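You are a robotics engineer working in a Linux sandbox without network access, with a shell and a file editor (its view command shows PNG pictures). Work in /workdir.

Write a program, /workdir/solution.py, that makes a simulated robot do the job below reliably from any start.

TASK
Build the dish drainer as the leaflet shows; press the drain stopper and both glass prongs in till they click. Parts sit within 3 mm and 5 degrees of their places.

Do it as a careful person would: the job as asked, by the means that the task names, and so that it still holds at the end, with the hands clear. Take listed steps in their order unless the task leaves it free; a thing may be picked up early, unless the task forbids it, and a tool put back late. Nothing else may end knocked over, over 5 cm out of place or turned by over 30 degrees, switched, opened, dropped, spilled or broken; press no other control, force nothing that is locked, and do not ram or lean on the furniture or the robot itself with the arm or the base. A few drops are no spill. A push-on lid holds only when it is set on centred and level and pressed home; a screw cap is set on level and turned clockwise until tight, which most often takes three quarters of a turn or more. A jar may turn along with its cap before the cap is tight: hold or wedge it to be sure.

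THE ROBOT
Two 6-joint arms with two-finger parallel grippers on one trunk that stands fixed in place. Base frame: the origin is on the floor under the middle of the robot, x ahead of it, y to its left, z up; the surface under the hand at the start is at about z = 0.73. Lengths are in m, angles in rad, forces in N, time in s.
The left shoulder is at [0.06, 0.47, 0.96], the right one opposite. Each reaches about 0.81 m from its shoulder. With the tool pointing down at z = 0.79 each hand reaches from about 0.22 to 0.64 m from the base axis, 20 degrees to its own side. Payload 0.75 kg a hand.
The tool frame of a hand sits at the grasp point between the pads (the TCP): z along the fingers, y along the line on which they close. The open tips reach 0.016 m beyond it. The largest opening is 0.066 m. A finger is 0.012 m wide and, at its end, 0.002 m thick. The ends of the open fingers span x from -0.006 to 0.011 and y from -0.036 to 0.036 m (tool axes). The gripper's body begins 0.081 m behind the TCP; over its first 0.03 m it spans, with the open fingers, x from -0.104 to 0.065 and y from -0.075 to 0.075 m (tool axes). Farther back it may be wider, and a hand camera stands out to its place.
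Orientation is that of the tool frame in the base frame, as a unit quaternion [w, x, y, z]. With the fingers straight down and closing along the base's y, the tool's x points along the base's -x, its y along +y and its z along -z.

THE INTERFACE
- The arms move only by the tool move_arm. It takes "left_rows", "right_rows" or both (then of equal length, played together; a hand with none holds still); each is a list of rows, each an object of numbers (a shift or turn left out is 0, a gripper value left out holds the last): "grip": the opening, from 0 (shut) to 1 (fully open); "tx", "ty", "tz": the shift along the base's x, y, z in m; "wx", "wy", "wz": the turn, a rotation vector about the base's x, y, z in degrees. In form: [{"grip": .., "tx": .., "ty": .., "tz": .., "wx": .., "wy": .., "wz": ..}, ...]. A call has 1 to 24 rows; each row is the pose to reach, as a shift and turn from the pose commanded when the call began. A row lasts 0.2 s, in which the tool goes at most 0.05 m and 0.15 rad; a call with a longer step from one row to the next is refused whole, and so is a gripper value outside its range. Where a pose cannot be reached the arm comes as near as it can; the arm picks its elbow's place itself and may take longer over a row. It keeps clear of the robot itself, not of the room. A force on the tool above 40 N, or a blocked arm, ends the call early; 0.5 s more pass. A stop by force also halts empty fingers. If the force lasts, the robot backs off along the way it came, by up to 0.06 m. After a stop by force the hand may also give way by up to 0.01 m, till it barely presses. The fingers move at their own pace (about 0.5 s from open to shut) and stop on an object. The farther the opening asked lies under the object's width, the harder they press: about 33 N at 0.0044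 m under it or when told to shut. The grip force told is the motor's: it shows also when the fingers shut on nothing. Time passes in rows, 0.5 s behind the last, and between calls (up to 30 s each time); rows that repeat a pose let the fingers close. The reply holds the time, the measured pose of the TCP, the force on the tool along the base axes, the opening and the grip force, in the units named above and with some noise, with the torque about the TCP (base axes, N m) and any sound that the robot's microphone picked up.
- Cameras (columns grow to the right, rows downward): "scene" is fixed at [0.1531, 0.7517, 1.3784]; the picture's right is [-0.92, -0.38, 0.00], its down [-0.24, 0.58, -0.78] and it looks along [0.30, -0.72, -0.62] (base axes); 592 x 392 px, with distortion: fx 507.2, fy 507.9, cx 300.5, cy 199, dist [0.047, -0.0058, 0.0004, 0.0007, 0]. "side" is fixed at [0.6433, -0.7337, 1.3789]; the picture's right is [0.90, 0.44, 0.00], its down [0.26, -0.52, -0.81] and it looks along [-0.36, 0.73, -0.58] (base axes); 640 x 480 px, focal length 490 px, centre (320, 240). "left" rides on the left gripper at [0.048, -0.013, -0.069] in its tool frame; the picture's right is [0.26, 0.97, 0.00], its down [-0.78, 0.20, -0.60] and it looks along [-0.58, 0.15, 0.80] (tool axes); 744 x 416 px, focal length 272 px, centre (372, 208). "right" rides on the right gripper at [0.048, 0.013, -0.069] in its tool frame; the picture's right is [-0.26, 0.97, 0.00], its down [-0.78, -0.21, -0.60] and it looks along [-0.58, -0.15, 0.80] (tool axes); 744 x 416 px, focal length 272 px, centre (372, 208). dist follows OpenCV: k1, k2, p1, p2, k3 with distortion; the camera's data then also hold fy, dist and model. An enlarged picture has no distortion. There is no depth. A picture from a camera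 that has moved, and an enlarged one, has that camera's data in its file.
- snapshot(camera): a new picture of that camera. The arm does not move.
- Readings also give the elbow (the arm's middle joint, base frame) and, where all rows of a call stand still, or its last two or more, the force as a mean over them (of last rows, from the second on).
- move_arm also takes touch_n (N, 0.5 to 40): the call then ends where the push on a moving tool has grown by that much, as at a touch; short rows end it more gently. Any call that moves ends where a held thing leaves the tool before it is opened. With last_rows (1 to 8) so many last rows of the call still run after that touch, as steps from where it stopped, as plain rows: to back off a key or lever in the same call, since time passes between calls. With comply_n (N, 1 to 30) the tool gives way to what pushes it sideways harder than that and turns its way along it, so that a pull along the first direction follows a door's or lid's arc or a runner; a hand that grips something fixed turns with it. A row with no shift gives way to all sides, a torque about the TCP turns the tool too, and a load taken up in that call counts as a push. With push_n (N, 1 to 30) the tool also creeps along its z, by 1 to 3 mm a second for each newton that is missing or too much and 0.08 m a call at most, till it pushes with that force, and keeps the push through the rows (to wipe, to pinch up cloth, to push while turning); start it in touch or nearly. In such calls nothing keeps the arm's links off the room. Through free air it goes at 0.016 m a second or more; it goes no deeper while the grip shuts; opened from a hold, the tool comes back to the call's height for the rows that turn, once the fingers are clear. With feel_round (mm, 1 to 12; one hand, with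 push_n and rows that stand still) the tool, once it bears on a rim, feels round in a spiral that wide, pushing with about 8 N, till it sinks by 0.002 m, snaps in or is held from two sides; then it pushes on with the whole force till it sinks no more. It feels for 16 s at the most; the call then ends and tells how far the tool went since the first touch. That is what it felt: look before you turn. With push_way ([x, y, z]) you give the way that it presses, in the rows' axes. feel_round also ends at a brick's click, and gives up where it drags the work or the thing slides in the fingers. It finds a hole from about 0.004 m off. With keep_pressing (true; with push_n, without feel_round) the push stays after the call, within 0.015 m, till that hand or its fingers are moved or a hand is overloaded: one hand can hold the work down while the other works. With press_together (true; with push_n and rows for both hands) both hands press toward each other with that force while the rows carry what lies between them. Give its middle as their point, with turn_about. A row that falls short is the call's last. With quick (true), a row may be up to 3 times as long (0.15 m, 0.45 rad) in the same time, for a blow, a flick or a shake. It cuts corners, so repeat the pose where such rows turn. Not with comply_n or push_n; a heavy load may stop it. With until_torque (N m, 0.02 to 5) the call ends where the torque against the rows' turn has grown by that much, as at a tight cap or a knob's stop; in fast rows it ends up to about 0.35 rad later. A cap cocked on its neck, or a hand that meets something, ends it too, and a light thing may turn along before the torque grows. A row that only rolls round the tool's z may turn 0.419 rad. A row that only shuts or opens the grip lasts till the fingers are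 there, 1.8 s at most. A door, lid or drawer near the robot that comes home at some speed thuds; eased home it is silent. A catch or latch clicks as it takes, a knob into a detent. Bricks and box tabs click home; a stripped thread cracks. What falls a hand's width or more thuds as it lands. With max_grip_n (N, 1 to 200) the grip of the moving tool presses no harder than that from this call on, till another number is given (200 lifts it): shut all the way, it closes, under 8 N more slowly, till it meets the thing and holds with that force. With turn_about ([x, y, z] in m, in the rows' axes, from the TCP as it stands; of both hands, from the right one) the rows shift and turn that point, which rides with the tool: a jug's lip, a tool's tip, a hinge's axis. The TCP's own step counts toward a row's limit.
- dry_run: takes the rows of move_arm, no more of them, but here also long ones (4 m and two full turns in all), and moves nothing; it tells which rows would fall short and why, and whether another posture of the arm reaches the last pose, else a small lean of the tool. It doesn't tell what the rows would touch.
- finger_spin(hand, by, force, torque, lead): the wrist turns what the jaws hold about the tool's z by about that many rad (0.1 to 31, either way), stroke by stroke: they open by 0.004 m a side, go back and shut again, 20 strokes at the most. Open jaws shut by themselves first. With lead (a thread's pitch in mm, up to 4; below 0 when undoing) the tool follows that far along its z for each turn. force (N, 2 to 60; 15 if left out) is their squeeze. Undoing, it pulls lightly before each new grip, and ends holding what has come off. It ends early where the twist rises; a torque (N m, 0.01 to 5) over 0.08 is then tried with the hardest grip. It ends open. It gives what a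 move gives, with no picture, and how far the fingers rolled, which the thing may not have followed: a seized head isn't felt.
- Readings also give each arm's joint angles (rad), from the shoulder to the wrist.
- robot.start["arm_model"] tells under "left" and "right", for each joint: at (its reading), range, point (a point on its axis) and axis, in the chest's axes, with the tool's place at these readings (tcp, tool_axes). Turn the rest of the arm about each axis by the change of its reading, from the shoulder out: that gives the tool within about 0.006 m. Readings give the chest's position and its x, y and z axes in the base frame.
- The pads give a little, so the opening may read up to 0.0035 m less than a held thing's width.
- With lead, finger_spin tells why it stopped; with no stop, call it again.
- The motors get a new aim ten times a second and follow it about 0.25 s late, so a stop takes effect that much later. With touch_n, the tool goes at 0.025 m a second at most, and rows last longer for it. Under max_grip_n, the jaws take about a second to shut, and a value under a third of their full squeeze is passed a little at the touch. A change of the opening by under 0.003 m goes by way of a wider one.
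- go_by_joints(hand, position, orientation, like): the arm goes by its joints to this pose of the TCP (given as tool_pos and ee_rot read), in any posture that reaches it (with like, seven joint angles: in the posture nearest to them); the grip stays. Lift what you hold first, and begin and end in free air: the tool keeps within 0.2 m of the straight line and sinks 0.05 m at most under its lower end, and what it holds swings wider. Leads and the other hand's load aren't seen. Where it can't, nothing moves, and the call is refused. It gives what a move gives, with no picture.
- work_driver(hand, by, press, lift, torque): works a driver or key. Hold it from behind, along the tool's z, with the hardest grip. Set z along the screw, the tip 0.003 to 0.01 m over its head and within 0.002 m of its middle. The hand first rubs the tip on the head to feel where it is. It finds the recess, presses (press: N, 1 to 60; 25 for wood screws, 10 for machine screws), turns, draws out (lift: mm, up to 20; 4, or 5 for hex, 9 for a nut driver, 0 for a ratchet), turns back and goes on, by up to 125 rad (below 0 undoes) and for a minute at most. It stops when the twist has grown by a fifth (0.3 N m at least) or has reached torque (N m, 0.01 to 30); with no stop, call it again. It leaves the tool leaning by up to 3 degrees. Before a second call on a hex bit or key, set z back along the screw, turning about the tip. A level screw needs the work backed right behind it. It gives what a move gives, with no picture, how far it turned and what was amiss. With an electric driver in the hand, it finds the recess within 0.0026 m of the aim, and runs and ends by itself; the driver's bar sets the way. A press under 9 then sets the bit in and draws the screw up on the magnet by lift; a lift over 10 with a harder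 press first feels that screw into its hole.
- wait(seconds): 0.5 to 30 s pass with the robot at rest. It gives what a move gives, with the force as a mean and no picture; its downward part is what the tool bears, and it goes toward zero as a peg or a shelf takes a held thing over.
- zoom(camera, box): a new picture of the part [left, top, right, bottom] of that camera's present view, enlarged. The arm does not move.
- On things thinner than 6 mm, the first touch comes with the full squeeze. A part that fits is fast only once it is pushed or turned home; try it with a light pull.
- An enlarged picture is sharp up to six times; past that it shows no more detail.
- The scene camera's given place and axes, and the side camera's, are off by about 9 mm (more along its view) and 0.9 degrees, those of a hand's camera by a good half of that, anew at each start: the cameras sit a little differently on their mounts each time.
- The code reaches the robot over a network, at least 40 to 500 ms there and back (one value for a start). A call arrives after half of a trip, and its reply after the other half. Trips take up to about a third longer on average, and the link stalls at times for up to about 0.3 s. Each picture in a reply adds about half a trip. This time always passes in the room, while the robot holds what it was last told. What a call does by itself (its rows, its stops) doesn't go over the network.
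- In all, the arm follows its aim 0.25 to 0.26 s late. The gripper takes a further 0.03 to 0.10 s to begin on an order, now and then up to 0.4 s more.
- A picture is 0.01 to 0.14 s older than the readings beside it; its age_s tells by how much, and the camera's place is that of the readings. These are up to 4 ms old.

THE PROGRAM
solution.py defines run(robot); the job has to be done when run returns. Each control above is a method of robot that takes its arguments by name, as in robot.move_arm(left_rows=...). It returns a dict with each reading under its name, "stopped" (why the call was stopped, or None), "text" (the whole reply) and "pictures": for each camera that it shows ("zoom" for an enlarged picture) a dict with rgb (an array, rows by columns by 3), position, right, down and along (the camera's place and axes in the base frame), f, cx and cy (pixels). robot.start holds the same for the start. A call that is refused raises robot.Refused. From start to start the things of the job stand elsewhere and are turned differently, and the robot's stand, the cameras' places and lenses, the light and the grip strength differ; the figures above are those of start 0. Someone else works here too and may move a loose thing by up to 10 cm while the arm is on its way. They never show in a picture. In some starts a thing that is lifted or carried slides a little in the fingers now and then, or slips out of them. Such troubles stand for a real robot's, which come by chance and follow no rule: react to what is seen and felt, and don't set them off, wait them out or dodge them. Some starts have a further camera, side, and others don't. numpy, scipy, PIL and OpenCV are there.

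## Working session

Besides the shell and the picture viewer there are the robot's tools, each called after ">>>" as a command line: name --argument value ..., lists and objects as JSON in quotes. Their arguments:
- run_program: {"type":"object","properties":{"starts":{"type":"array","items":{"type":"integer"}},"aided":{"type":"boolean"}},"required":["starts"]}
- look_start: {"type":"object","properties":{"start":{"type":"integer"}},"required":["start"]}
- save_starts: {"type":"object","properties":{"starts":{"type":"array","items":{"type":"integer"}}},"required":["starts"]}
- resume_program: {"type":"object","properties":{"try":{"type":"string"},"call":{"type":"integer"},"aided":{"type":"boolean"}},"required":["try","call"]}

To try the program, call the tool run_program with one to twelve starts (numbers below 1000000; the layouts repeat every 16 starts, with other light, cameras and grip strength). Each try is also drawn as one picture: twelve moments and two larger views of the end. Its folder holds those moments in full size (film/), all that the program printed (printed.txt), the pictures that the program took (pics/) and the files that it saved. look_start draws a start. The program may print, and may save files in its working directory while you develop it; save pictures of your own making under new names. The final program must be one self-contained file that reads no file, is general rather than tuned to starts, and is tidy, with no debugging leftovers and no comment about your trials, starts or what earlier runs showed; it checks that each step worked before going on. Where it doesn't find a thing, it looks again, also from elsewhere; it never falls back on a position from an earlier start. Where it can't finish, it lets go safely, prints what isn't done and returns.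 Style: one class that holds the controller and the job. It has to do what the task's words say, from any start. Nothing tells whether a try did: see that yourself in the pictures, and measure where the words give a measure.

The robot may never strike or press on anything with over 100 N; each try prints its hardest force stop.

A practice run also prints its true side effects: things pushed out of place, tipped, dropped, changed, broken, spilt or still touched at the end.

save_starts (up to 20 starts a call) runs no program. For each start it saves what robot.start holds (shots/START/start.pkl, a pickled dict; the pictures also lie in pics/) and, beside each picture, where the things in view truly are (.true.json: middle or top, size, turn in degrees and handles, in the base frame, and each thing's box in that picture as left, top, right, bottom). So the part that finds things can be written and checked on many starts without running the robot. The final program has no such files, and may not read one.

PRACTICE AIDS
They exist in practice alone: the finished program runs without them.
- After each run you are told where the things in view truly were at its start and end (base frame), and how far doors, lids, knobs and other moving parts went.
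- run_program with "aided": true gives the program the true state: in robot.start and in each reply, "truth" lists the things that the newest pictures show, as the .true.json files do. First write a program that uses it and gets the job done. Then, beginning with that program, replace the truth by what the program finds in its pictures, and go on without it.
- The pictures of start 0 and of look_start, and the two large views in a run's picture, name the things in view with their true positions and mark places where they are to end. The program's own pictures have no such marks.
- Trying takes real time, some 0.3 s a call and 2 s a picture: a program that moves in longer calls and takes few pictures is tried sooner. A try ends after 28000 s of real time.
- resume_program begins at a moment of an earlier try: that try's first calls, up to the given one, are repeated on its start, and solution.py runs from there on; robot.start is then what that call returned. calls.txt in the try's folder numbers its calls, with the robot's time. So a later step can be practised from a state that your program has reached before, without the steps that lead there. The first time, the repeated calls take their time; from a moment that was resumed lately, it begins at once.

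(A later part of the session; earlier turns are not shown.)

>>> run_program --starts '[229,230,231,236,237,238,239,226,224,232,233,246]' --aided true

```text
start 229: the program ran to its end; ended at 724 s after 553 calls; force stops 0; side effects: none; picture: runs/033_start229/film.png
truly, at the start (base frame, m): drainer base middle [0.458, -0.071, 0.742], turned -88.0 degrees; drainer rail middle [0.271, 0.098, 0.741], turned 116.0 degrees; drainer rail middle [0.271, -0.167, 0.741], turned -109.0 degrees; plate hoop middle [0.495, 0.345, 0.789], turned -71.0 degrees; plate hoop middle [0.507, 0.309, 0.789], turned -71.0 degrees; plate hoop middle [0.52, 0.273, 0.789], turned -71.0 degrees; plate hoop middle [0.532, 0.237, 0.789], turned -71.0 degrees; plate hoop middle [0.545, 0.201, 0.789], turned -71.0 degrees; cutlery cup middle [0.294, -0.419, 0.775], turned -78.0 degrees; cup divider middle [0.285, -0.318, 0.792], turned -96.0 degrees; glass prong middle [0.549, -0.337, 0.793], turned 62.0 degrees; glass prong middle [0.524, -0.383, 0.793], turned 62.0 degrees; drain stopper middle [0.412, -0.439, 0.743], turned -85.0 degrees; hoop holder middle [0.52, 0.273, 0.752], turned -71.0 degrees; divider rack middle [0.285, -0.318, 0.75], turned -96.0 degrees; prong holder middle [0.537, -0.36, 0.74], turned -118.0 degrees
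truly, at the end (base frame, m): drainer base middle [0.369, 0.011, 0.742], turned -91.0 degrees; drainer rail middle [0.424, 0.058, 0.749], turned 89.0 degrees; drainer rail middle [0.314, 0.058, 0.749], turned -91.0 degrees; plate hoop middle [0.37, 0.122, 0.789], turned -90.0 degrees; plate hoop middle [0.37, 0.09, 0.789], turned -90.0 degrees; plate hoop middle [0.369, 0.058, 0.789], turned -90.0 degrees; plate hoop middle [0.368, 0.026, 0.789], turned -90.0 degrees; plate hoop middle [0.368, -0.006, 0.789], turned -90.0 degrees; cutlery cup middle [0.411, -0.101, 0.783], turned -91.0 degrees; cup divider middle [0.411, -0.101, 0.794], turned -91.0 degrees; glass prong middle [0.333, -0.122, 0.797], turned 119.0 degrees; glass prong middle [0.334, -0.072, 0.797], turned 119.0 degrees; drain stopper middle [0.294, -0.097, 0.754], turned -49.0 degrees; divider rack middle [0.283, -0.318, 0.75], turned -96.0 degrees; prong holder middle [0.535, -0.361, 0.74], turned -119.0 degrees; hoop holder middle [0.519, 0.274, 0.752], turned -71.0 degrees

start 230: the program ran to its end; ended at 1019 s after 580 calls; force stops 0; side effects: none; picture: runs/033_start230/film.png
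truly, at the start (base frame, m): drainer base middle [0.42, -0.047, 0.742], turned -89.0 degrees; drainer rail middle [0.269, 0.088, 0.741], turned 89.0 degrees; drainer rail middle [0.263, -0.155, 0.741], turned -84.0 degrees; plate hoop middle [0.481, 0.342, 0.789], turned -107.0 degrees; plate hoop middle [0.47, 0.306, 0.789], turned -107.0 degrees; plate hoop middle [0.459, 0.269, 0.789], turned -107.0 degrees; plate hoop middle [0.449, 0.233, 0.789], turned -107.0 degrees; plate hoop middle [0.438, 0.196, 0.789], turned -107.0 degrees; cutlery cup middle [0.307, -0.379, 0.775], turned 8.0 degrees; cup divider middle [0.435, -0.37, 0.792], turned -85.0 degrees; glass prong middle [0.522, -0.333, 0.793], turned 87.0 degrees; glass prong middle [0.519, -0.385, 0.793], turned 87.0 degrees; drain stopper middle [0.235, -0.287, 0.743], turned -136.0 degrees; divider rack middle [0.435, -0.37, 0.75], turned -85.0 degrees; prong holder middle [0.52, -0.359, 0.74], turned -93.0 degrees; leaflet middle [0.678, -0.093, 0.863], turned -89.0 degrees
truly, at the end (base frame, m): drainer base middle [0.338, -0.007, 0.742], turned -91.0 degrees; drainer rail middle [0.284, 0.04, 0.749], turned 89.0 degrees; drainer rail middle [0.394, 0.04, 0.749], turned 89.0 degrees; plate hoop middle [0.34, 0.104, 0.789], turned -90.0 degrees; plate hoop middle [0.34, 0.072, 0.789], turned -91.0 degrees; plate hoop middle [0.339, 0.04, 0.789], turned -90.0 degrees; plate hoop middle [0.338, 0.008, 0.789], turned -90.0 degrees; plate hoop middle [0.337, -0.024, 0.789], turned -90.0 degrees; cutlery cup middle [0.38, -0.12, 0.783], turned -91.0 degrees; cup divider middle [0.38, -0.121, 0.794], turned -91.0 degrees; glass prong middle [0.303, -0.091, 0.797], turned 119.0 degrees; glass prong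 middle [0.303, -0.141, 0.797], turned 149.0 degrees; drain stopper middle [0.263, -0.115, 0.754], turned -102.0 degrees; divider rack middle [0.436, -0.37, 0.75], turned -86.0 degrees; prong holder middle [0.52, -0.36, 0.74], turned -93.0 degrees; hoop holder middle [0.457, 0.27, 0.752], turned -106.0 degrees

start 231: the program ran to its end; ended at 828 s after 551 calls; force stops 0; side effects: none; picture: runs/033_start231/film.png
truly, at the start (base frame, m): drainer base middle [0.471, -0.08, 0.742], turned -93.0 degrees; drainer rail middle [0.364, 0.214, 0.741], turned 108.0 degrees; drainer rail middle [0.287, 0.059, 0.741], turned -89.0 degrees; plate hoop middle [0.538, 0.351, 0.789], turned -98.0 degrees; plate hoop middle [0.533, 0.313, 0.789], turned -98.0 degrees; plate hoop middle [0.527, 0.276, 0.789], turned -98.0 degrees; plate hoop middle [0.522, 0.238, 0.789], turned -98.0 degrees; plate hoop middle [0.516, 0.2, 0.789], turned -98.0 degrees; cutlery cup middle [0.299, -0.235, 0.775], turned -175.0 degrees; cup divider middle [0.48, -0.449, 0.792], turned -65.0 degrees; glass prong middle [0.566, -0.293, 0.793], turned 95.0 degrees; glass prong middle [0.571, -0.345, 0.793], turned 95.0 degrees; drain stopper middle [0.321, -0.124, 0.743], turned -153.0 degrees; hoop holder middle [0.527, 0.276, 0.752], turned -98.0 degrees; prong holder middle [0.568, -0.319, 0.74], turned -85.0 degrees; divider rack middle [0.48, -0.449, 0.75], turned -65.0 degrees
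truly, at the end (base frame, m): drainer base middle [0.378, -0.002, 0.742], turned -90.0 degrees; drainer rail middle [0.323, 0.045, 0.749], turned -90.0 degrees; drainer rail middle [0.433, 0.045, 0.749], turned -90.0 degrees; plate hoop middle [0.378, 0.045, 0.789], turned -90.0 degrees; plate hoop middle [0.379, 0.109, 0.789], turned -91.0 degrees; plate hoop middle [0.378, 0.077, 0.789], turned -90.0 degrees; plate hoop middle [0.378, 0.013, 0.789], turned -90.0 degrees; plate hoop middle [0.378, -0.02, 0.789], turned -90.0 degrees; cutlery cup middle [0.42, -0.114, 0.783], turned 90.0 degrees; cup divider middle [0.42, -0.114, 0.794], turned 90.0 degrees; glass prong middle [0.343, -0.136, 0.797], turned 150.0 degrees; glass prong middle [0.343, -0.086, 0.797], turned 150.0 degrees; drain stopper middle [0.303, -0.11, 0.754], turned -147.0 degrees; divider rack middle [0.48, -0.449, 0.75], turned -66.0 degrees; prong holder middle [0.568, -0.319, 0.74], turned -86.0 degrees; hoop holder middle [0.524, 0.277, 0.752], turned -98.0 degrees

start 236: the program ran to its end; ended at 962 s after 617 calls; force stops 0; side effects: none; picture: runs/033_start236/film.png
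truly, at the start (base frame, m): drainer base middle [0.474, -0.095, 0.742], turned -92.0 degrees; drainer rail middle [0.303, 0.167, 0.741], turned -103.0 degrees; drainer rail middle [0.325, -0.089, 0.741], turned -86.0 degrees; plate hoop middle [0.495, 0.3, 0.789], turned -112.0 degrees; plate hoop middle [0.481, 0.265, 0.789], turned -112.0 degrees; plate hoop middle [0.466, 0.23, 0.789], turned -112.0 degrees; plate hoop middle [0.452, 0.194, 0.789], turned -112.0 degrees; plate hoop middle [0.437, 0.159, 0.789], turned -112.0 degrees; cutlery cup middle [0.431, -0.313, 0.775], turned -94.0 degrees; cup divider middle [0.448, -0.404, 0.792], turned -55.0 degrees; glass prong middle [0.565, -0.309, 0.793], turned 90.0 degrees; glass prong middle [0.564, -0.361, 0.793], turned 90.0 degrees; drain stopper middle [0.371, -0.372, 0.743], turned 85.0 degrees; hoop holder middle [0.466, 0.23, 0.752], turned -112.0 degrees; divider rack middle [0.448, -0.404, 0.75], turned -55.0 degrees; prong holder middle [0.564, -0.335, 0.74], turned -90.0 degrees
truly, at the end (base frame, m): drainer base middle [0.379, -0.066, 0.742], turned -93.0 degrees; drainer rail middle [0.327, -0.016, 0.749], turned 87.0 degrees; drainer rail middle [0.437, -0.022, 0.749], turned 87.0 degrees; plate hoop middle [0.382, -0.019, 0.789], turned 87.0 degrees; plate hoop middle [0.379, -0.083, 0.789], turned -93.0 degrees; plate hoop middle [0.386, 0.044, 0.789], turned -93.0 degrees; plate hoop middle [0.384, 0.013, 0.789], turned -93.0 degrees; plate hoop middle [0.38, -0.051, 0.789], turned -93.0 degrees; cutlery cup middle [0.416, -0.181, 0.783], turned -94.0 degrees; cup divider middle [0.416, -0.182, 0.794], turned 86.0 degrees; glass prong middle [0.34, -0.148, 0.797], turned 116.0 degrees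; glass prong middle [0.337, -0.198, 0.797], turned 146.0 degrees; drain stopper middle [0.299, -0.171, 0.754], turned 74.0 degrees; divider rack middle [0.447, -0.405, 0.75], turned -55.0 degrees; prong holder middle [0.565, -0.335, 0.74], turned -90.0 degrees; hoop holder middle [0.465, 0.231, 0.752], turned -112.0 degrees

start 237: the program ran to its end; ended at 894 s after 657 calls; force stops 0; side effects: none; picture: runs/033_start237/film.png
truly, at the start (base frame, m): drainer base middle [0.543, -0.07, 0.742], turned -90.0 degrees; drainer rail middle [0.369, -0.004, 0.741], turned -115.0 degrees; drainer rail middle [0.366, -0.306, 0.741], turned 91.0 degrees; plate hoop middle [0.566, 0.337, 0.789], turned -98.0 degrees; plate hoop middle [0.561, 0.299, 0.789], turned -98.0 degrees; plate hoop middle [0.556, 0.261, 0.789], turned -98.0 degrees; plate hoop middle [0.551, 0.224, 0.789], turned -98.0 degrees; plate hoop middle [0.546, 0.186, 0.789], turned -98.0 degrees; cutlery cup middle [0.595, -0.423, 0.775], turned -75.0 degrees; cup divider middle [0.481, -0.313, 0.792], turned -63.0 degrees; glass prong middle [0.597, -0.284, 0.793], turned 89.0 degrees; glass prong middle [0.595, -0.336, 0.793], turned 89.0 degrees; drain stopper middle [0.423, -0.495, 0.743], turned -177.0 degrees; divider rack middle [0.481, -0.313, 0.75], turned -63.0 degrees; prong holder middle [0.596, -0.31, 0.74], turned -91.0 degrees
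truly, at the end (base frame, m): drainer base middle [0.437, -0.027, 0.742], turned -87.0 degrees; drainer rail middle [0.49, 0.023, 0.749], turned -87.0 degrees; drainer rail middle [0.381, 0.017, 0.749], turned -87.0 degrees; plate hoop middle [0.433, 0.084, 0.789], turned -87.0 degrees; plate hoop middle [0.434, 0.052, 0.789], turned -87.0 degrees; plate hoop middle [0.436, 0.019, 0.789], turned -87.0 degrees; plate hoop middle [0.439, -0.044, 0.789], turned 93.0 degrees; plate hoop middle [0.437, -0.012, 0.789], turned -87.0 degrees; cutlery cup middle [0.486, -0.137, 0.783], turned -87.0 degrees; cup divider middle [0.486, -0.138, 0.794], turned 93.0 degrees; glass prong middle [0.407, -0.112, 0.797], turned 93.0 degrees; glass prong middle [0.41, -0.162, 0.797], turned 91.0 degrees; drain stopper middle [0.369, -0.139, 0.754], turned -151.0 degrees; divider rack middle [0.48, -0.313, 0.75], turned -64.0 degrees; hoop holder middle [0.558, 0.261, 0.752], turned -97.0 degrees; prong holder middle [0.594, -0.31, 0.74], turned -92.0 degrees

start 238: the program ran to its end; ended at 1081 s after 734 calls; force stops 0; side effects: none; picture: runs/033_start238/film.png
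truly, at the start (base frame, m): drainer base middle [0.427, -0.129, 0.742], turned 90.0 degrees; drainer rail middle [0.248, 0.086, 0.741], turned -82.0 degrees; drainer rail middle [0.269, -0.189, 0.741], turned -97.0 degrees; plate hoop middle [0.418, 0.282, 0.789], turned -60.0 degrees; plate hoop middle [0.437, 0.249, 0.789], turned -60.0 degrees; plate hoop middle [0.455, 0.216, 0.789], turned -60.0 degrees; plate hoop middle [0.474, 0.183, 0.789], turned -60.0 degrees; plate hoop middle [0.493, 0.15, 0.789], turned -60.0 degrees; cutlery cup middle [0.542, -0.487, 0.775], turned 139.0 degrees; cup divider middle [0.261, -0.358, 0.792], turned -121.0 degrees; glass prong middle [0.527, -0.337, 0.793], turned 90.0 degrees; glass prong middle [0.527, -0.389, 0.793], turned 90.0 degrees; drain stopper middle [0.404, -0.453, 0.743], turned 169.0 degrees; divider rack middle [0.261, -0.358, 0.75], turned -121.0 degrees; prong holder middle [0.527, -0.363, 0.74], turned -90.0 degrees; hoop holder middle [0.455, 0.216, 0.752], turned -60.0 degrees
truly, at the end (base frame, m): drainer base middle [0.324, -0.08, 0.742], turned 91.0 degrees; drainer rail middle [0.381, -0.125, 0.749], turned -89.0 degrees; drainer rail middle [0.271, -0.128, 0.749], turned -89.0 degrees; plate hoop middle [0.327, -0.159, 0.789], turned -88.0 degrees; plate hoop middle [0.328, -0.191, 0.789], turned 92.0 degrees; plate hoop middle [0.324, -0.063, 0.789], turned 92.0 degrees; plate hoop middle [0.327, -0.128, 0.789], turned 92.0 degrees; plate hoop middle [0.324, -0.095, 0.789], turned -88.0 degrees; cutlery cup middle [0.277, 0.031, 0.783], turned 91.0 degrees; cup divider middle [0.277, 0.031, 0.794], turned -89.0 degrees; glass prong middle [0.355, 0.055, 0.797], turned 121.0 degrees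; glass prong middle [0.356, 0.005, 0.797], turned 151.0 degrees; drain stopper middle [0.396, 0.031, 0.754], turned 147.0 degrees; divider rack middle [0.262, -0.358, 0.75], turned -121.0 degrees; prong holder middle [0.527, -0.361, 0.74], turned -91.0 degrees; short mould wall middle [0.402, 0.635, 0.767], turned -90.0 degrees
Setback: the base is not where it was

start 239: the program ran to its end; ended at 767 s after 574 calls; force stops 0; side effects: none; picture: runs/033_start239/film.png
truly, at the start (base frame, m): drainer base middle [0.452, 0.084, 0.742], turned -92.0 degrees; drainer rail middle [0.224, 0.268, 0.741], turned 86.0 degrees; drainer rail middle [0.213, -0.151, 0.741], turned 89.0 degrees; plate hoop middle [0.335, 0.473, 0.789], turned -77.0 degrees; plate hoop middle [0.343, 0.436, 0.789], turned -77.0 degrees; plate hoop middle [0.352, 0.398, 0.789], turned -77.0 degrees; plate hoop middle [0.36, 0.361, 0.789], turned -77.0 degrees; plate hoop middle [0.368, 0.324, 0.789], turned -77.0 degrees; cutlery cup middle [0.3, -0.148, 0.775], turned -62.0 degrees; cup divider middle [0.436, -0.257, 0.792], turned -57.0 degrees; glass prong middle [0.542, -0.173, 0.793], turned 86.0 degrees; glass prong middle [0.538, -0.225, 0.793], turned 86.0 degrees; drain stopper middle [0.409, -0.18, 0.743], turned 121.0 degrees; divider rack middle [0.436, -0.257, 0.75], turned -57.0 degrees; hoop holder middle [0.352, 0.398, 0.752], turned -77.0 degrees; prong holder middle [0.54, -0.199, 0.74], turned -94.0 degrees
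truly, at the end (base frame, m): drainer base middle [0.358, 0.067, 0.742], turned -89.0 degrees; drainer rail middle [0.302, 0.113, 0.749], turned -89.0 degrees; drainer rail middle [0.412, 0.115, 0.749], turned -89.0 degrees; plate hoop middle [0.357, 0.178, 0.789], turned -89.0 degrees; plate hoop middle [0.357, 0.146, 0.789], turned -89.0 degrees; plate hoop middle [0.357, 0.114, 0.789], turned -89.0 degrees; plate hoop middle [0.358, 0.082, 0.789], turned -89.0 degrees; plate hoop middle [0.357, 0.049, 0.789], turned -89.0 degrees; cutlery cup middle [0.403, -0.045, 0.783], turned -89.0 degrees; cup divider middle [0.403, -0.045, 0.794], turned 91.0 degrees; glass prong middle [0.326, -0.067, 0.797], turned 122.0 degrees; glass prong middle [0.325, -0.017, 0.797], turned 120.0 degrees; drain stopper middle [0.286, -0.042, 0.754], turned 119.0 degrees; hoop holder middle [0.352, 0.398, 0.752], turned -77.0 degrees; divider rack middle [0.437, -0.256, 0.75], turned -57.0 degrees; prong holder middle [0.54, -0.2, 0.74], turned -95.0 degrees
Setback: the rail is not where it was

start 226: the program ran to its end; ended at 916 s after 620 calls; force stops 0; side effects: none; picture: runs/033_start226/film.png
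truly, at the start (base frame, m): drainer base middle [0.539, -0.027, 0.742], turned -91.0 degrees; drainer rail middle [0.377, 0.106, 0.741], turned -102.0 degrees; drainer rail middle [0.399, -0.14, 0.741], turned -88.0 degrees; plate hoop middle [0.502, 0.349, 0.789], turned -63.0 degrees; plate hoop middle [0.519, 0.315, 0.789], turned -63.0 degrees; plate hoop middle [0.537, 0.281, 0.789], turned -63.0 degrees; plate hoop middle [0.554, 0.248, 0.789], turned -63.0 degrees; plate hoop middle [0.571, 0.214, 0.789], turned -63.0 degrees; cutlery cup middle [0.405, -0.325, 0.775], turned 10.0 degrees; cup divider middle [0.506, -0.375, 0.792], turned -97.0 degrees; glass prong middle [0.579, -0.29, 0.793], turned 112.0 degrees; glass prong middle [0.598, -0.339, 0.793], turned 112.0 degrees; drain stopper middle [0.448, -0.231, 0.743], turned -65.0 degrees; hoop holder middle [0.537, 0.281, 0.752], turned -63.0 degrees
truly, at the end (base frame, m): drainer base middle [0.437, -0.03, 0.742], turned -89.0 degrees; drainer rail middle [0.381, 0.016, 0.749], turned -89.0 degrees; drainer rail middle [0.491, 0.018, 0.749], turned 91.0 degrees; plate hoop middle [0.437, -0.047, 0.789], turned -89.0 degrees; plate hoop middle [0.434, 0.081, 0.789], turned -88.0 degrees; plate hoop middle [0.435, 0.049, 0.789], turned -89.0 degrees; plate hoop middle [0.436, 0.017, 0.789], turned -89.0 degrees; plate hoop middle [0.436, -0.015, 0.789], turned -89.0 degrees; cutlery cup middle [0.482, -0.142, 0.783], turned -89.0 degrees; cup divider middle [0.482, -0.141, 0.794], turned -89.0 degrees; glass prong middle [0.405, -0.164, 0.797], turned 121.0 degrees; glass prong middle [0.404, -0.114, 0.797], turned 150.0 degrees; drain stopper middle [0.365, -0.14, 0.754], turned -57.0 degrees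; divider rack middle [0.502, -0.375, 0.75], turned -97.0 degrees; hoop holder middle [0.538, 0.28, 0.752], turned -63.0 degrees; prong holder middle [0.585, -0.316, 0.74], turned -68.0 degrees
Setback: the rail is not where it was

start 224: the program ran to its end; ended at 1064 s after 777 calls; force stops 0; side effects: none; picture: runs/033_start224/film.png
truly, at the start (base frame, m): drainer base middle [0.494, -0.008, 0.742], turned -89.0 degrees; drainer rail middle [0.273, 0.077, 0.741], turned -92.0 degrees; drainer rail middle [0.328, -0.156, 0.741], turned -76.0 degrees; plate hoop middle [0.434, 0.403, 0.789], turned -82.0 degrees; plate hoop middle [0.439, 0.365, 0.789], turned -82.0 degrees; plate hoop middle [0.444, 0.327, 0.789], turned -82.0 degrees; plate hoop middle [0.449, 0.29, 0.789], turned -82.0 degrees; plate hoop middle [0.454, 0.252, 0.789], turned -82.0 degrees; cutlery cup middle [0.439, -0.251, 0.775], turned -87.0 degrees; cup divider middle [0.412, -0.374, 0.792], turned -81.0 degrees; glass prong middle [0.618, -0.279, 0.793], turned 99.0 degrees; glass prong middle [0.626, -0.331, 0.793], turned 99.0 degrees; drain stopper middle [0.308, -0.292, 0.743], turned -37.0 degrees; hoop holder middle [0.444, 0.327, 0.752], turned -82.0 degrees; divider rack middle [0.412, -0.374, 0.75], turned -81.0 degrees
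truly, at the end (base frame, m): drainer base middle [0.399, 0.042, 0.742], turned -89.0 degrees; drainer rail middle [0.343, 0.087, 0.749], turned -89.0 degrees; drainer rail middle [0.453, 0.09, 0.749], turned -89.0 degrees; plate hoop middle [0.397, 0.153, 0.789], turned -88.0 degrees; plate hoop middle [0.398, 0.121, 0.789], turned -89.0 degrees; plate hoop middle [0.397, 0.089, 0.789], turned -88.0 degrees; plate hoop middle [0.398, 0.057, 0.789], turned -88.0 degrees; plate hoop middle [0.399, 0.025, 0.789], turned -88.0 degrees; cutlery cup middle [0.445, -0.07, 0.783], turned -89.0 degrees; cup divider middle [0.445, -0.07, 0.794], turned -89.0 degrees; glass prong middle [0.368, -0.093, 0.797], turned 151.0 degrees; glass prong middle [0.367, -0.043, 0.797], turned 151.0 degrees; drain stopper middle [0.327, -0.069, 0.754], turned -72.0 degrees; divider rack middle [0.414, -0.374, 0.75], turned -81.0 degrees; hoop holder middle [0.445, 0.326, 0.752], turned -82.0 degrees; prong holder middle [0.62, -0.305, 0.74], turned -83.0 degrees
Setback: the cup is out of its seat
Setback: the cup is not where it was

start 232: the program ran to its end; ended at 799 s after 563 calls; force stops 0; side effects: none; picture: runs/033_start232/film.png
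truly, at the start (base frame, m): drainer base middle [0.468, -0.022, 0.742], turned -89.0 degrees; drainer rail middle [0.299, 0.111, 0.741], turned -80.0 degrees; drainer rail middle [0.328, -0.118, 0.741], turned -90.0 degrees; plate hoop middle [0.499, 0.406, 0.789], turned -96.0 degrees; plate hoop middle [0.495, 0.369, 0.789], turned -96.0 degrees; plate hoop middle [0.491, 0.331, 0.789], turned -96.0 degrees; plate hoop middle [0.487, 0.293, 0.789], turned -96.0 degrees; plate hoop middle [0.484, 0.255, 0.789], turned -96.0 degrees; cutlery cup middle [0.338, -0.343, 0.775], turned -115.0 degrees; cup divider middle [0.435, -0.386, 0.792], turned -97.0 degrees; glass prong middle [0.568, -0.276, 0.793], turned 91.0 degrees; glass prong middle [0.568, -0.328, 0.793], turned 91.0 degrees; drain stopper middle [0.283, -0.251, 0.743], turned -162.0 degrees; hoop holder middle [0.491, 0.331, 0.752], turned -96.0 degrees; leaflet middle [0.709, 0.059, 0.863], turned -89.0 degrees
truly, at the end (base frame, m): drainer base middle [0.383, 0.038, 0.742], turned -89.0 degrees; drainer rail middle [0.327, 0.084, 0.749], turned -89.0 degrees; drainer rail middle [0.437, 0.087, 0.749], turned -89.0 degrees; plate hoop middle [0.381, 0.149, 0.789], turned -89.0 degrees; plate hoop middle [0.381, 0.085, 0.789], turned -89.0 degrees; plate hoop middle [0.382, 0.117, 0.789], turned -89.0 degrees; plate hoop middle [0.382, 0.021, 0.789], turned -88.0 degrees; plate hoop middle [0.382, 0.053, 0.789], turned -89.0 degrees; cutlery cup middle [0.428, -0.073, 0.783], turned -89.0 degrees; cup divider middle [0.428, -0.074, 0.794], turned -89.0 degrees; glass prong middle [0.351, -0.096, 0.797], turned 120.0 degrees; glass prong middle [0.35, -0.046, 0.797], turned 151.0 degrees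; drain stopper middle [0.31, -0.072, 0.754], turned 177.0 degrees; divider rack middle [0.435, -0.386, 0.75], turned -97.0 degrees; hoop holder middle [0.491, 0.33, 0.752], turned -96.0 degrees; prong holder middle [0.568, -0.302, 0.74], turned -90.0 degrees

start 233: the program ran to its end; ended at 852 s after 601 calls; force stops 0; side effects: none; picture: runs/033_start233/film.png
truly, at the start (base frame, m): drainer base middle [0.488, -0.054, 0.742], turned -88.0 degrees; drainer rail middle [0.302, 0.19, 0.741], turned 75.0 degrees; drainer rail middle [0.313, -0.098, 0.741], turned 112.0 degrees; plate hoop middle [0.439, 0.314, 0.789], turned -93.0 degrees; plate hoop middle [0.437, 0.276, 0.789], turned -93.0 degrees; plate hoop middle [0.435, 0.238, 0.789], turned -93.0 degrees; plate hoop middle [0.433, 0.2, 0.789], turned -93.0 degrees; plate hoop middle [0.431, 0.162, 0.789], turned -93.0 degrees; cutlery cup middle [0.45, -0.299, 0.775], turned -168.0 degrees; cup divider middle [0.519, -0.448, 0.792], turned -73.0 degrees; glass prong middle [0.548, -0.263, 0.793], turned 90.0 degrees; glass prong middle [0.548, -0.315, 0.793], turned 90.0 degrees; drain stopper middle [0.383, -0.346, 0.743], turned -88.0 degrees; hoop holder middle [0.435, 0.238, 0.752], turned -93.0 degrees; prong holder middle [0.548, -0.289, 0.74], turned -90.0 degrees
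truly, at the end (base frame, m): drainer base middle [0.399, -0.045, 0.742], turned -90.0 degrees; drainer rail middle [0.454, 0.003, 0.749], turned -90.0 degrees; drainer rail middle [0.344, 0.002, 0.749], turned 90.0 degrees; plate hoop middle [0.398, -0.03, 0.789], turned 90.0 degrees; plate hoop middle [0.399, 0.066, 0.789], turned -90.0 degrees; plate hoop middle [0.399, 0.034, 0.789], turned -90.0 degrees; plate hoop middle [0.398, 0.002, 0.789], turned -90.0 degrees; plate hoop middle [0.399, -0.062, 0.789], turned -89.0 degrees; cutlery cup middle [0.442, -0.157, 0.783], turned 90.0 degrees; cup divider middle [0.442, -0.158, 0.794], turned 90.0 degrees; glass prong middle [0.365, -0.129, 0.797], turned 120.0 degrees; glass prong middle [0.365, -0.179, 0.797], turned 89.0 degrees; drain stopper middle [0.325, -0.154, 0.754], turned -69.0 degrees; divider rack middle [0.52, -0.447, 0.75], turned -73.0 degrees; hoop holder middle [0.436, 0.237, 0.752], turned -92.0 degrees; prong holder middle [0.547, -0.289, 0.74], turned -90.0 degrees

start 246: the program ran to its end; ended at 833 s after 559 calls; force stops 0; side effects: none; picture: runs/033_start246/film.png
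truly, at the start (base frame, m): drainer base middle [0.42, -0.047, 0.742], turned -89.0 degrees; drainer rail middle [0.269, 0.088, 0.741], turned 89.0 degrees; drainer rail middle [0.263, -0.155, 0.741], turned -84.0 degrees; plate hoop middle [0.481, 0.342, 0.789], turned -107.0 degrees; plate hoop middle [0.47, 0.306, 0.789], turned -107.0 degrees; plate hoop middle [0.459, 0.269, 0.789], turned -107.0 degrees; plate hoop middle [0.449, 0.233, 0.789], turned -107.0 degrees; plate hoop middle [0.438, 0.196, 0.789], turned -107.0 degrees; cutlery cup middle [0.307, -0.379, 0.775], turned 8.0 degrees; cup divider middle [0.435, -0.37, 0.792], turned -85.0 degrees; glass prong middle [0.522, -0.333, 0.793], turned 87.0 degrees; glass prong middle [0.519, -0.385, 0.793], turned 87.0 degrees; drain stopper middle [0.235, -0.287, 0.743], turned -136.0 degrees; hoop holder middle [0.459, 0.269, 0.752], turned -107.0 degrees; divider rack middle [0.435, -0.37, 0.75], turned -85.0 degrees; leaflet middle [0.678, -0.093, 0.863], turned -89.0 degrees
truly, at the end (base frame, m): drainer base middle [0.344, -0.006, 0.742], turned -90.0 degrees; drainer rail middle [0.289, 0.041, 0.749], turned 90.0 degrees; drainer rail middle [0.399, 0.041, 0.749], turned 90.0 degrees; plate hoop middle [0.344, 0.073, 0.789], turned -90.0 degrees; plate hoop middle [0.345, 0.105, 0.789], turned -90.0 degrees; plate hoop middle [0.343, 0.041, 0.789], turned -90.0 degrees; plate hoop middle [0.344, 0.009, 0.789], turned -90.0 degrees; plate hoop middle [0.343, -0.023, 0.789], turned -90.0 degrees; cutlery cup middle [0.386, -0.119, 0.783], turned -91.0 degrees; cup divider middle [0.386, -0.12, 0.794], turned -90.0 degrees; glass prong middle [0.309, -0.09, 0.797], turned 119.0 degrees;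 glass prong middle [0.309, -0.14, 0.797], turned 150.0 degrees; drain stopper middle [0.269, -0.115, 0.754], turned -109.0 degrees; divider rack middle [0.436, -0.37, 0.75], turned -86.0 degrees; prong holder middle [0.518, -0.36, 0.74], turned -92.0 degrees; hoop holder middle [0.457, 0.269, 0.752], turned -106.0 degrees
```

```bash
cd /workdir; cat dev/sm.sh; for s in 229 230 231 236 237 238 239 226 224 232 233 246; do echo "== $s"; grep "FAILED\|STUCK\|UNSEEN\|!! [^N]\|reach\|STRAIGHT\|False\|TOPS\|FINISHED" runs/033_start$s/log.txt | cut -c1-220; done
```

```text
#!/bin/sh
# sm.sh run start...
r=$1; shift
for s in "$@"; do echo "== $s: $(grep -E "PICK|FAILED|SLIDE|STUCK|FINISHED|PASS|STRAIGHT|Error|!! [^N]|reach" /workdir/runs/${r}_start$s/log.txt | sed 's/^\([0-9]*\) [0-9]*s */\1 /; s/ real [0-9]*$//; s/PICK \(.\)[a-z]* /\1/; s/ at \[.*//; s/\(STUCK [^]]*\]\).*/\1/' | cut -c1-60 | tr '\n' '|')"; done
== 229
551 714s TOPS [-0.3 -0.3 -0.3 -0.2 0.6] [-0.8 -2.3] [0.5 0.0 0.3 0.1 0.7]
553 724s FINISHED real 1193 cpu 80
== 230
74 152s   watch left False cam-target [-50 408 345]
133 248s STUCK [0.6 2.8 16.0][0.7 -0.1 -0.0]
577 1007s TOPS [-0.2 0.3 0.1 0.2 0.6] [0.0 -1.0] [0.4 0.2 0.4 0.2 1.1]
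580 1019s FINISHED real 1381 cpu 83
== 231
548 817s TOPS [-0.4 -0.3 -0.1 -0.2 2.0] [0.0 -1.0] [0.1 0.4 0.3 0.7 0.8]
551 828s FINISHED real 1272 cpu 80
== 236
231 378s STUCK [1.5 -1.0 20.8][-0.3 -0.4 -0.2]
589 904s TOPS [-0.4 -5.9 0.1 0.1 3.1] [0.1 -1.0] [0.4 0.4 0.3 0.2 0.7]
589 904s STRAIGHT
615 951s TOPS [0.2 0.1 0.3 0.5 0.2] [0.2 -1.2] [-0.0 0.7 0.4 0.4 -0.2]
617 962s FINISHED real 1396 cpu 90
== 237
12 13s find base False baf:0.25/222 baf:0.24/200 baf:0.14/191 baf:0.29/60 baf:0.10/286 baf:0.10/252 baf:0.09/260 baf:0.13/234
153 230s STUCK [-0.2 1.1 14.7][-0.0 0.2 0.1]
172 249s STUCK [0.4 0.9 14.9][0.3 0.1 -0.0]
630 840s TOPS [-0.9 -0.4 -6.2 -0.4 -0.3] [0.1 -0.6] [0.3 0.1 0.6 0.4 1.0]
630 840s STRAIGHT
654 883s TOPS [-0.6 -0.1 2.7 -0.1 -0.0] [-0.2 -0.9] [0.0 0.1 0.9 0.5 0.6]
657 894s FINISHED real 1389 cpu 92
== 238
136 204s STUCK [0.1 1.1 14.4][-0.0 0.4 0.1]
155 221s STUCK [0.5 1.6 15.2][0.4 0.0 -0.1]
478 735s   confirm base False [0.2 -0.0 -0.1][-0.0 -0.0 -0.0] baf:0.22/222 bah:0.85/136 hof:0.40/148 hoh:0.66/68 hof:0.54/205 hoh:0.62/93 hof:0.24/93 hoh:0.69/38 hof:0.51/208 hoh:0.66/89 raf:0.44/234 rah:0.78/87 raf:0.04
478 735s FAILED the base is not where it was
507 767s STUCK [1.6 0.5 22.1][0.3 -0.5 0.4]
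706 1020s TOPS [-2.6 -0.0 5.7 0.1 0.2] [0.0 -0.7] [0.6 0.5 0.5 0.7 0.5]
706 1020s STRAIGHT
731 1068s TOPS [-0.5 0.1 -3.0 -0.0 0.2] [-0.1 -0.7] [-0.2 -0.4 0.9 0.5 0.6]
734 1081s FINISHED real 1621 cpu 111
== 239
65 100s   confirm rail False [0.2 -0.2 0.1][0.0 -0.0 0.0] raf:0.48/299 raf:0.48/299
68 104s FAILED the rail is not where it was
572 757s TOPS [-0.5 -0.2 -0.2 -0.1 2.1] [0.0 -0.7] [0.2 0.3 0.4 0.4 0.2]
574 767s FINISHED real 1184 cpu 91
== 226
67 109s   confirm rail False [0.0 0.0 0.0][0.0 0.0 0.0] raf:0.04/246 raf:0.04/246
70 114s FAILED the rail is not where it was
595 868s TOPS [-6.0 -0.4 -0.3 -0.1 -0.2] [0.2 -0.9] [0.1 0.5 0.4 0.5 0.8]
595 868s STRAIGHT
618 908s TOPS [-0.6 -0.3 -0.1 0.1 0.3] [-0.2 -1.0] [1.0 0.2 0.2 0.2 0.3]
620 916s FINISHED real 1366 cpu 93
== 224
91 137s STUCK [0.9 -1.1 15.3][-0.1 -0.3 -0.0]
169 236s STUCK [-0.3 -0.8 14.7][-0.2 -0.0 0.1]
511 677s END cup False cuo:0.72/115 cuh:0.82/207 [0.7 2.9] err [0.2 0.0 -0.1] tilt 3.0/3
517 684s END cup False cuf:0.75/104 cuf:0.70/91 cuf:0.74/108 [0.9 3.3] err [0.3 -0.3 0.2] tilt 3.2/4
517 684s FAILED the cup is out of its seat
538 708s   confirm divider rack False [0.3 -0.2 -0.0][0.0 -0.0 0.4] dio:0.49/243 dih:0.47/139 dih:0.49/135 dio:0.48/235
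567 766s FAILED the cup is not where it was
750 1007s TOPS [-0.5 -0.6 -0.3 -0.2 -5.1] [-0.2 -0.7] [0.2 0.2 0.6 0.3 0.5]
750 1007s STRAIGHT
775 1053s TOPS [-0.4 -0.5 -0.3 -0.3 -0.1] [-0.4 -0.8] [0.2 0.3 0.7 0.6 1.0]
777 1064s FINISHED real 1561 cpu 104
== 232
128 201s STUCK [0.3 -0.9 14.5][-0.1 0.2 0.2]
561 790s TOPS [-0.3 -0.4 -0.1 -0.2 0.2] [-0.1 -1.0] [0.0 0.5 0.5 0.3 1.1]
563 799s FINISHED real 1202 cpu 80
== 233
254 383s STUCK [1.5 -1.7 21.3][-0.4 -0.4 0.2]
598 840s TOPS [-0.5 -0.3 0.2 0.0 0.1] [0.1 -1.1] [0.4 0.6 0.4 0.8 1.4]
601 852s FINISHED real 1275 cpu 87
== 246
75 131s   watch left False cam-target [-46 413 336]
556 822s TOPS [-0.5 -0.2 0.2 -0.1 0.2] [0.1 -0.8] [0.2 0.4 -0.1 0.4 1.1]
559 833s FINISHED real 1239 cpu 82
```

```bash
cd /workdir && awk '$1>=470 && $1<=625' runs/033_start224/log.txt | cut -c1-230
```

```text
470 629s     steer [-0.1 -0.0 5.2][0.2 -0.2 0.1] push 0.0 F [1 3 4]
471 630s     steer [-0.0 -0.2 3.1][0.2 -0.2 0.0] push 0.0 F [-5 -2 4]
472 631s     steer [0.7 0.4 2.4][0.4 -0.2 0.0] push 0.0 F [2 2 5]
473 632s     steer [1.0 -0.4 -0.2][0.2 -0.3 0.0] push 4.0 F [4 6 13]
474 633s     steer [1.2 -0.4 -0.1][0.2 -0.4 0.0] push 2.0 F [4 3 9]
476 636s   grip 0.0660 0.0659
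479 638s   confirm base True [-0.0 -0.3 -0.0][0.0 -0.0 0.0] bao:0.74/240 bah:0.85/69 hoo:0.78/190 hoh:0.67/102 hoo:0.79/187 hoh:0.64/112 hoh:0.67/65 hoh:0.80/27 rao:0.80/128 rah:0.79/153 sto:0.86/17 cuo:0.72/145 cuh:0.68/309
479 638s END cup True cuo:0.74/147 cuh:0.64/337 [0.6 0.0] err [0.1 -0.8 0.1] tilt 0.4/0
479 638s PICK divider R15/0 real 1013
481 643s   confirm divider True [0.7 -0.6 -0.1][0.0 -0.0 -0.2] dih:0.66/113 dih:0.79/107 dih:0.77/108
483 645s   confirm divider True [-0.1 0.3 0.0][-0.0 0.0 -0.2] dih:0.42/157 dih:0.79/160 dih:0.79/160 dih:0.40/158 dih:0.80/160
484 647s     steer [-0.3 -0.6 1.0][0.1 0.0 -0.1] push None F [1 -1 6]
486 650s     steer [-0.2 -0.8 0.8][-0.1 -0.2 0.2] push None F [2 0 6]
488 652s   grip 0.0000 0.0029
490 655s   held  dih:0.81/198 inhand [-0.5 0.7 -0.2][-0.2 -0.3 0.9] err [0.2 -0.8 0.1] tilt 0.4/0
490 655s PLACE divider right [113 44 11]
492 662s   watch left True cam-target [-201 79 85]
494 662s   confirm base True [-0.4 -0.0 -0.0][-0.0 -0.0 -0.1] baf:0.77/120 bah:0.84/93 hof:0.78/147 hoh:0.71/184 hof:0.77/192 hoh:0.70/170 hof:0.81/142 hoh:0.62/119 hof:0.78/83 hoh:0.65/81 hoh:0.49/46 raf:0.81/192 rah:0.75/99 rah:
494 662s   held [1.5 -5.7 133.5][-0.8 -0.6 -0.2] dih:0.80/199 dif:0.85/221 inhand [-0.6 -0.4 0.4][0.1 -0.2 -0.5] err [-0.3 -0.6 -0.2] tilt 0.9/1
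496 665s     steer [-1.0 -0.7 106.0][-0.3 -0.3 0.4] push None F [2 2 6]
497 666s     steer [-0.5 -0.9 102.0][-0.1 0.1 -0.0] push None F [1 2 6]
498 667s     steer [-0.5 0.0 98.5][0.0 0.0 0.1] push None F [1 2 6]
499 668s     steer [-0.3 -0.5 96.4][-0.1 0.1 -0.1] push None F [0 2 5]
501 668s   confirm base True [-0.1 0.3 0.0][-0.0 -0.0 0.1] bao:0.82/43 bah:0.87/93 hoo:0.80/135 hoh:0.73/166 hoo:0.83/122 hoh:0.61/123 hoh:0.55/83 hoh:0.52/31 hoh:0.37/22 rao:0.83/56 rah:0.76/71 rah:0.73/171 cuo:0.69/131 cuh:0.79/
501 668s   held [-0.5 -0.4 95.9][-0.1 0.3 0.2] dih:0.78/197 dio:0.77/281 inhand [-0.3 -0.0 0.3][-0.0 0.0 -0.2] err [-0.4 0.2 0.4] tilt 0.7/0
502 670s     steer [-0.0 -0.3 91.9][-0.0 0.2 0.1] push None F [2 0 6]
503 671s     steer [0.3 -0.4 88.8][-0.2 0.2 -0.0] push None F [4 2 5]
505 671s   confirm base True [-0.0 -0.1 0.0][-0.0 -0.0 -0.0] bao:0.84/40 bah:0.88/90 hoo:0.81/133 hoh:0.71/148 hoo:0.82/124 hoh:0.63/113 hoh:0.57/66 hoh:0.34/29 hoh:0.32/13 rao:0.84/57 rah:0.72/68 rah:0.73/176 cuo:0.68/132 cuh:0.7
505 671s   held [0.3 -0.6 88.8][-0.2 0.2 -0.1] dih:0.76/198 dio:0.56/280 inhand [0.2 -0.1 -0.1][0.1 0.0 0.1] err [-0.5 0.1 2.4] tilt 0.7/0
506 673s     steer [-0.6 -1.4 82.1][-0.3 0.3 -0.1] push None F [7 6 6]
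507 674s     steer [-1.0 -1.6 79.0][-0.3 0.3 -0.1] push 0.0 F [4 2 5]
508 676s     steer [-0.3 -0.4 78.4][-0.0 0.1 -0.1] push 0.0 F [4 1 5]
509 677s     steer [-4.8 -3.9 67.4][-0.7 0.6 -0.3] push 4.0 F [2 1 5]
511 677s   confirm base True [0.4 -0.0 0.0][-0.0 -0.0 -0.0] bao:0.82/37 bah:0.87/90 hoo:0.80/134 hoh:0.66/113 hoh:0.50/79 hoh:0.33/33 rao:0.83/63 rah:0.79/38 rah:0.75/171 sth:0.76/26 cuo:0.08/111 cuh:0.17/175 cuh:0.30/175 cuo:0.15
511 677s END cup False cuo:0.72/115 cuh:0.82/207 [0.7 2.9] err [0.2 0.0 -0.1] tilt 3.0/3
512 679s   watch left True cam-target [-249 28 105]
514 682s   watch left True cam-target [-215 143 204]
516 684s   watch left True cam-target [-227 70 304]
517 684s   confirm base True [-0.0 0.3 0.0][-0.0 0.0 -0.2] baf:0.81/187 baf:0.82/176 baf:0.76/161 hof:0.74/188 hof:0.66/193 hof:0.59/166 hof:0.71/185 hof:0.69/164 hof:0.65/169 hof:0.74/184 hof:0.73/141 hof:0.63/179 hof:0.77/126 ho
517 684s END cup False cuf:0.75/104 cuf:0.70/91 cuf:0.74/108 [0.9 3.3] err [0.3 -0.3 0.2] tilt 3.2/4
517 684s FAILED the cup is out of its seat
518 687s   watch left True cam-target [-210 147 200]
520 689s   watch left True cam-target [-258 26 189]
522 691s   watch left True cam-target [-228 66 310]
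523 691s find cup True [0.446 -0.068 0.737] -89 base err [0.9 -0.4 -2.9] tilt 2.8/4
524 691s   held  dih:0.74/164 inhand [1.4 -1.5 0.0][0.9 0.8 0.1] err [-0.0 -0.9 -0.3] tilt 2.0/1
524 691s PLACE divider right [0 0 10]
526 699s   watch left True cam-target [-190 239 121]
528 699s   confirm divider rack True [-0.2 0.5 -0.0][-0.0 -0.0 -0.6] dif:0.75/212 dih:0.68/57
528 699s   held [-3.0 8.0 159.3][2.4 0.6 0.6] dih:0.86/195 dif:0.88/142 inhand [-1.9 1.1 -0.1][-0.6 -0.9 -0.0] err [0.9 0.4 1.6] tilt 2.5/3
530 703s     steer [-0.0 0.4 50.6][-0.1 0.1 -0.3] push None F [-0 -2 7]
531 704s     steer [-1.0 1.3 46.9][0.1 0.3 -0.1] push None F [0 1 5]
532 706s     steer [-0.1 0.1 43.6][-0.1 0.1 -0.2] push None F [1 1 6]
534 706s   confirm divider rack True [-0.5 -0.8 -0.1][-0.0 -0.0 -0.5] dio:0.52/237 dih:0.53/136 dih:0.52/137 dio:0.50/237
534 706s   held [-0.7 0.4 43.4][0.2 0.9 0.2] dih:0.81/195 dio:0.85/281 inhand [0.3 0.4 -0.0][-0.2 -0.1 0.1] err [-0.5 -0.6 0.7] tilt 0.9/0
535 707s     steer [-0.3 -1.1 37.7][-0.0 0.1 0.1] push None F [2 -1 5]
536 708s     steer [0.0 -0.9 37.3][-0.0 0.1 0.1] push None F [0 -1 6]
538 708s   confirm divider rack False [0.3 -0.2 -0.0][0.0 -0.0 0.4] dio:0.49/243 dih:0.47/139 dih:0.49/135 dio:0.48/235
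541 713s   grip 0.0240 0.024
543 719s   watch right True cam-target [-134 16 313]
545 723s   watch right True cam-target [17 137 300]
547 724s   watch left True cam-target [-187 236 122]
548 724s find divider rack True [0.413 -0.373 0.728] 98 table 
549 728s   watch right True cam-target [-131 15 320]
551 732s   watch right True cam-target [16 137 299]
553 734s   watch left True cam-target [-186 233 122]
554 734s find divider True [0.413 -0.372 0.738] 100 divider rack err [0.7 -0.2 0.0] tilt 0.9/0
555 742s   watch right True cam-target [-82 10 196]
557 747s   watch right True cam-target [53 69 184]
558 747s   watch left True cam-target [-189 232 128]
559 747s find divider True [0.414 -0.372 0.738] 99 divider rack err [0.9 -0.3 0.1] tilt 0.3/0
559 747s PICK cup R5/0 real 1178
562 760s   confirm cup True [0.3 0.1 -0.0][0.0 -0.0 0.1] bah:0.76/104 hoh:0.74/118 hoh:0.64/100 hoh:0.69/99 hoh:0.70/37 hoh:0.42/12 rah:0.78/161 cuh:0.42/301 cuh:0.38/292 rah:0.73/166 hoh:0.71/38 hoh:0.69/102 hoh:0.62/98 hoh:0.74/
564 762s   confirm cup True [0.0 -0.3 -0.1][0.0 0.0 0.2] bah:0.71/75 hoh:0.69/116 hoh:0.65/104 hoh:0.71/22 rah:0.79/164 cuh:0.27/331 cuh:0.31/318 rah:0.76/165 hoh:0.37/15 hoh:0.48/26 hoh:0.62/103 hoh:0.71/117 bah:0.68/73 cuh:0.26/
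566 764s   grip 0.0660 0.0659
567 766s FAILED the cup is not where it was
568 769s   watch right True cam-target [-121 -50 312]
570 772s   watch right True cam-target [21 -137 310]
572 776s   watch left True cam-target [-209 153 183]
573 776s find cup True [0.444 -0.068 0.738] -88 base err [3.9 0.2 -3.7] tilt 7.0/7
573 776s PICK cup R15/0 real 1207
576 784s   confirm cup True [2.3 0.6 -0.0][0.1 0.1 -0.0] bah:0.79/224 hoh:0.60/127 hoh:0.69/91 hoh:0.71/91 hoh:0.70/98 hoh:0.75/112 rah:0.69/253 rah:0.78/93 sth:0.80/133 cuh:0.80/268 cuh:0.81/271
578 786s   confirm cup True [-0.2 -0.0 -0.1][0.0 0.0 -0.0] bah:0.87/151 hoh:0.55/99 hoh:0.66/72 hoh:0.70/71 hoh:0.68/47 hoh:0.54/20 rah:0.69/206 rah:0.76/73 sth:0.81/148 cuh:0.64/409 cuh:0.66/411
579 788s     steer [-2.4 -1.3 -3.1][-0.4 0.4 0.1] push None F [-14 -15 2]
581 791s     steer [1.8 1.9 3.4][0.3 -0.3 -0.2] push None F [-6 -7 3]
582 792s     steer [1.3 0.9 2.0][0.1 -0.2 -0.2] push None F [1 0 4]
584 794s   grip 0.0000 0.055
585 794s   held  cuh:0.61/421 inhand [-0.3 0.1 0.2][-0.2 0.5 0.1] err [0.2 -0.2 1.3] tilt 6.4/7
585 794s PLACE cup right [113 44 8]
586 798s   watch left True cam-target [-109 235 186]
588 798s   confirm base True [-0.6 0.2 0.0][0.0 -0.0 -0.1] baf:0.78/135 bah:0.85/117 hof:0.75/174 hoh:0.62/80 hof:0.74/177 hoh:0.59/62 hof:0.74/173 hoh:0.64/40 hof:0.72/163 hoh:0.48/15 hof:0.82/70 raf:0.77/89 rah:0.63/178 raf:0.83
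588 798s   held [-4.0 -1.4 6.7][-0.9 6.1 0.3] cuh:0.61/423 cuf:0.74/76 inhand [-0.1 -0.2 0.1][0.1 -0.1 0.0] err [0.6 0.3 1.2] tilt 6.4/7
591 801s   confirm base True [-0.1 0.8 -0.0][-0.0 -0.0 0.0] bao:0.67/148 bah:0.85/84 hoo:0.77/255 hoh:0.63/80 hoo:0.74/214 hoh:0.62/78 hoo:0.85/132 hoh:0.70/66 hoh:0.63/33 hoh:0.45/14 rao:0.84/38 rah:0.62/180 rah:0.71/15 sto:0.79/
591 801s   held [-8.8 -4.6 23.8][-1.6 7.1 0.7] cuh:0.57/420 cuo:0.36/112 inhand [0.0 0.2 -0.0][-0.2 0.0 -0.0] err [-0.5 -1.3 1.3] tilt 7.5/8
592 805s     steer [3.7 -0.1 21.3][-0.0 -0.3 -0.0] push None F [16 18 -5]
593 806s     steer [0.2 -0.4 18.9][-0.3 -0.2 -0.2] push None F [15 18 -5]
594 807s     steer [0.6 1.0 18.7][0.1 -0.3 -0.1] push None F [14 18 -4]
595 808s     steer [-0.8 -1.0 15.8][-0.0 -0.2 -0.1] push None F [15 19 -5]
597 808s   confirm base True [0.2 -0.4 -0.1][-0.0 -0.0 0.0] bao:0.71/148 bah:0.86/131 hoo:0.76/267 hoh:0.61/75 hoo:0.76/222 hoh:0.69/59 hoo:0.85/125 hoh:0.71/53 hoh:0.57/22 hoh:0.55/15 rao:0.83/39 rah:0.68/178 rah:0.67/36 sto:0.80
597 808s   held [-1.7 -0.5 15.9][-0.2 0.2 -0.1] cuh:0.68/371 cuo:0.42/98 inhand [-0.5 0.1 -0.1][-0.0 -0.3 -0.1] err [-0.8 -0.3 1.7] tilt 0.4/1
598 810s     steer [-0.9 -0.1 12.0][0.4 -0.1 0.2] push None F [15 19 -6]
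599 811s     steer [-0.8 0.1 12.1][0.5 -0.1 -0.0] push None F [11 15 -6]
600 812s     steer [-0.1 1.0 11.8][0.8 -0.3 -0.1] push 0.0 F [2 2 5]
601 813s     steer [-0.6 -1.8 8.5][0.5 -0.2 -0.0] push 2.0 F [3 2 5]
602 814s     steer [-0.8 -1.4 6.2][0.4 -0.1 -0.0] push 1.0 F [-10 -14 2]
603 816s     steer [-0.9 -1.5 3.9][0.2 0.1 -0.1] push 0.5 F [-12 -15 2]
604 817s     steer [0.9 0.4 4.2][0.5 -0.2 -0.0] push 0.25 F [1 -0 6]
605 818s     steer [-0.8 -1.2 1.7][0.1 0.0 0.4] push 4.25 F [-8 -8 7]
606 819s     steer [-0.7 -0.9 1.6][0.0 0.0 0.1] push 2.125 F [-12 -15 7]
608 822s   grip 0.0660 0.0659
611 824s   confirm base True [0.1 0.0 -0.0][-0.0 0.0 0.0] bao:0.73/165 bah:0.83/183 hoo:0.76/273 hoh:0.61/115 hoo:0.75/241 hoh:0.71/78 hoo:0.84/142 hoh:0.73/77 hoh:0.75/94 hoh:0.79/77 rao:0.86/44 rah:0.78/229 rah:0.78/98 sto:0.82/
611 824s END cup True cuo:0.80/125 cuh:0.74/297 [0.5 0.1] err [-0.0 0.0 -0.0] tilt 0.7/0
611 824s PICK divider R15/0 real 1274
613 829s   confirm divider True [-0.5 -1.6 -0.0][0.0 -0.0 0.7] dih:0.69/117 dih:0.79/101 dih:0.79/104
615 831s   confirm divider True [0.3 0.5 -0.0][-0.0 0.0 -0.2] dih:0.44/163 dih:0.81/150 dih:0.81/150 dih:0.42/164 dih:0.81/151
616 833s     steer [0.2 -1.3 -1.5][0.4 -0.4 -0.1] push None F [2 -1 6]
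618 835s     steer [-0.9 1.2 -0.6][0.0 0.1 -0.0] push None F [-1 -1 5]
620 838s   grip 0.0000 0.0029
622 840s   held  dih:0.83/207 inhand [0.8 0.9 -0.5][-0.2 0.4 1.0] err [-0.2 -1.9 0.4] tilt 0.9/0
622 840s PLACE divider right [113 44 11]
624 848s   watch left True cam-target [-200 78 82]
```

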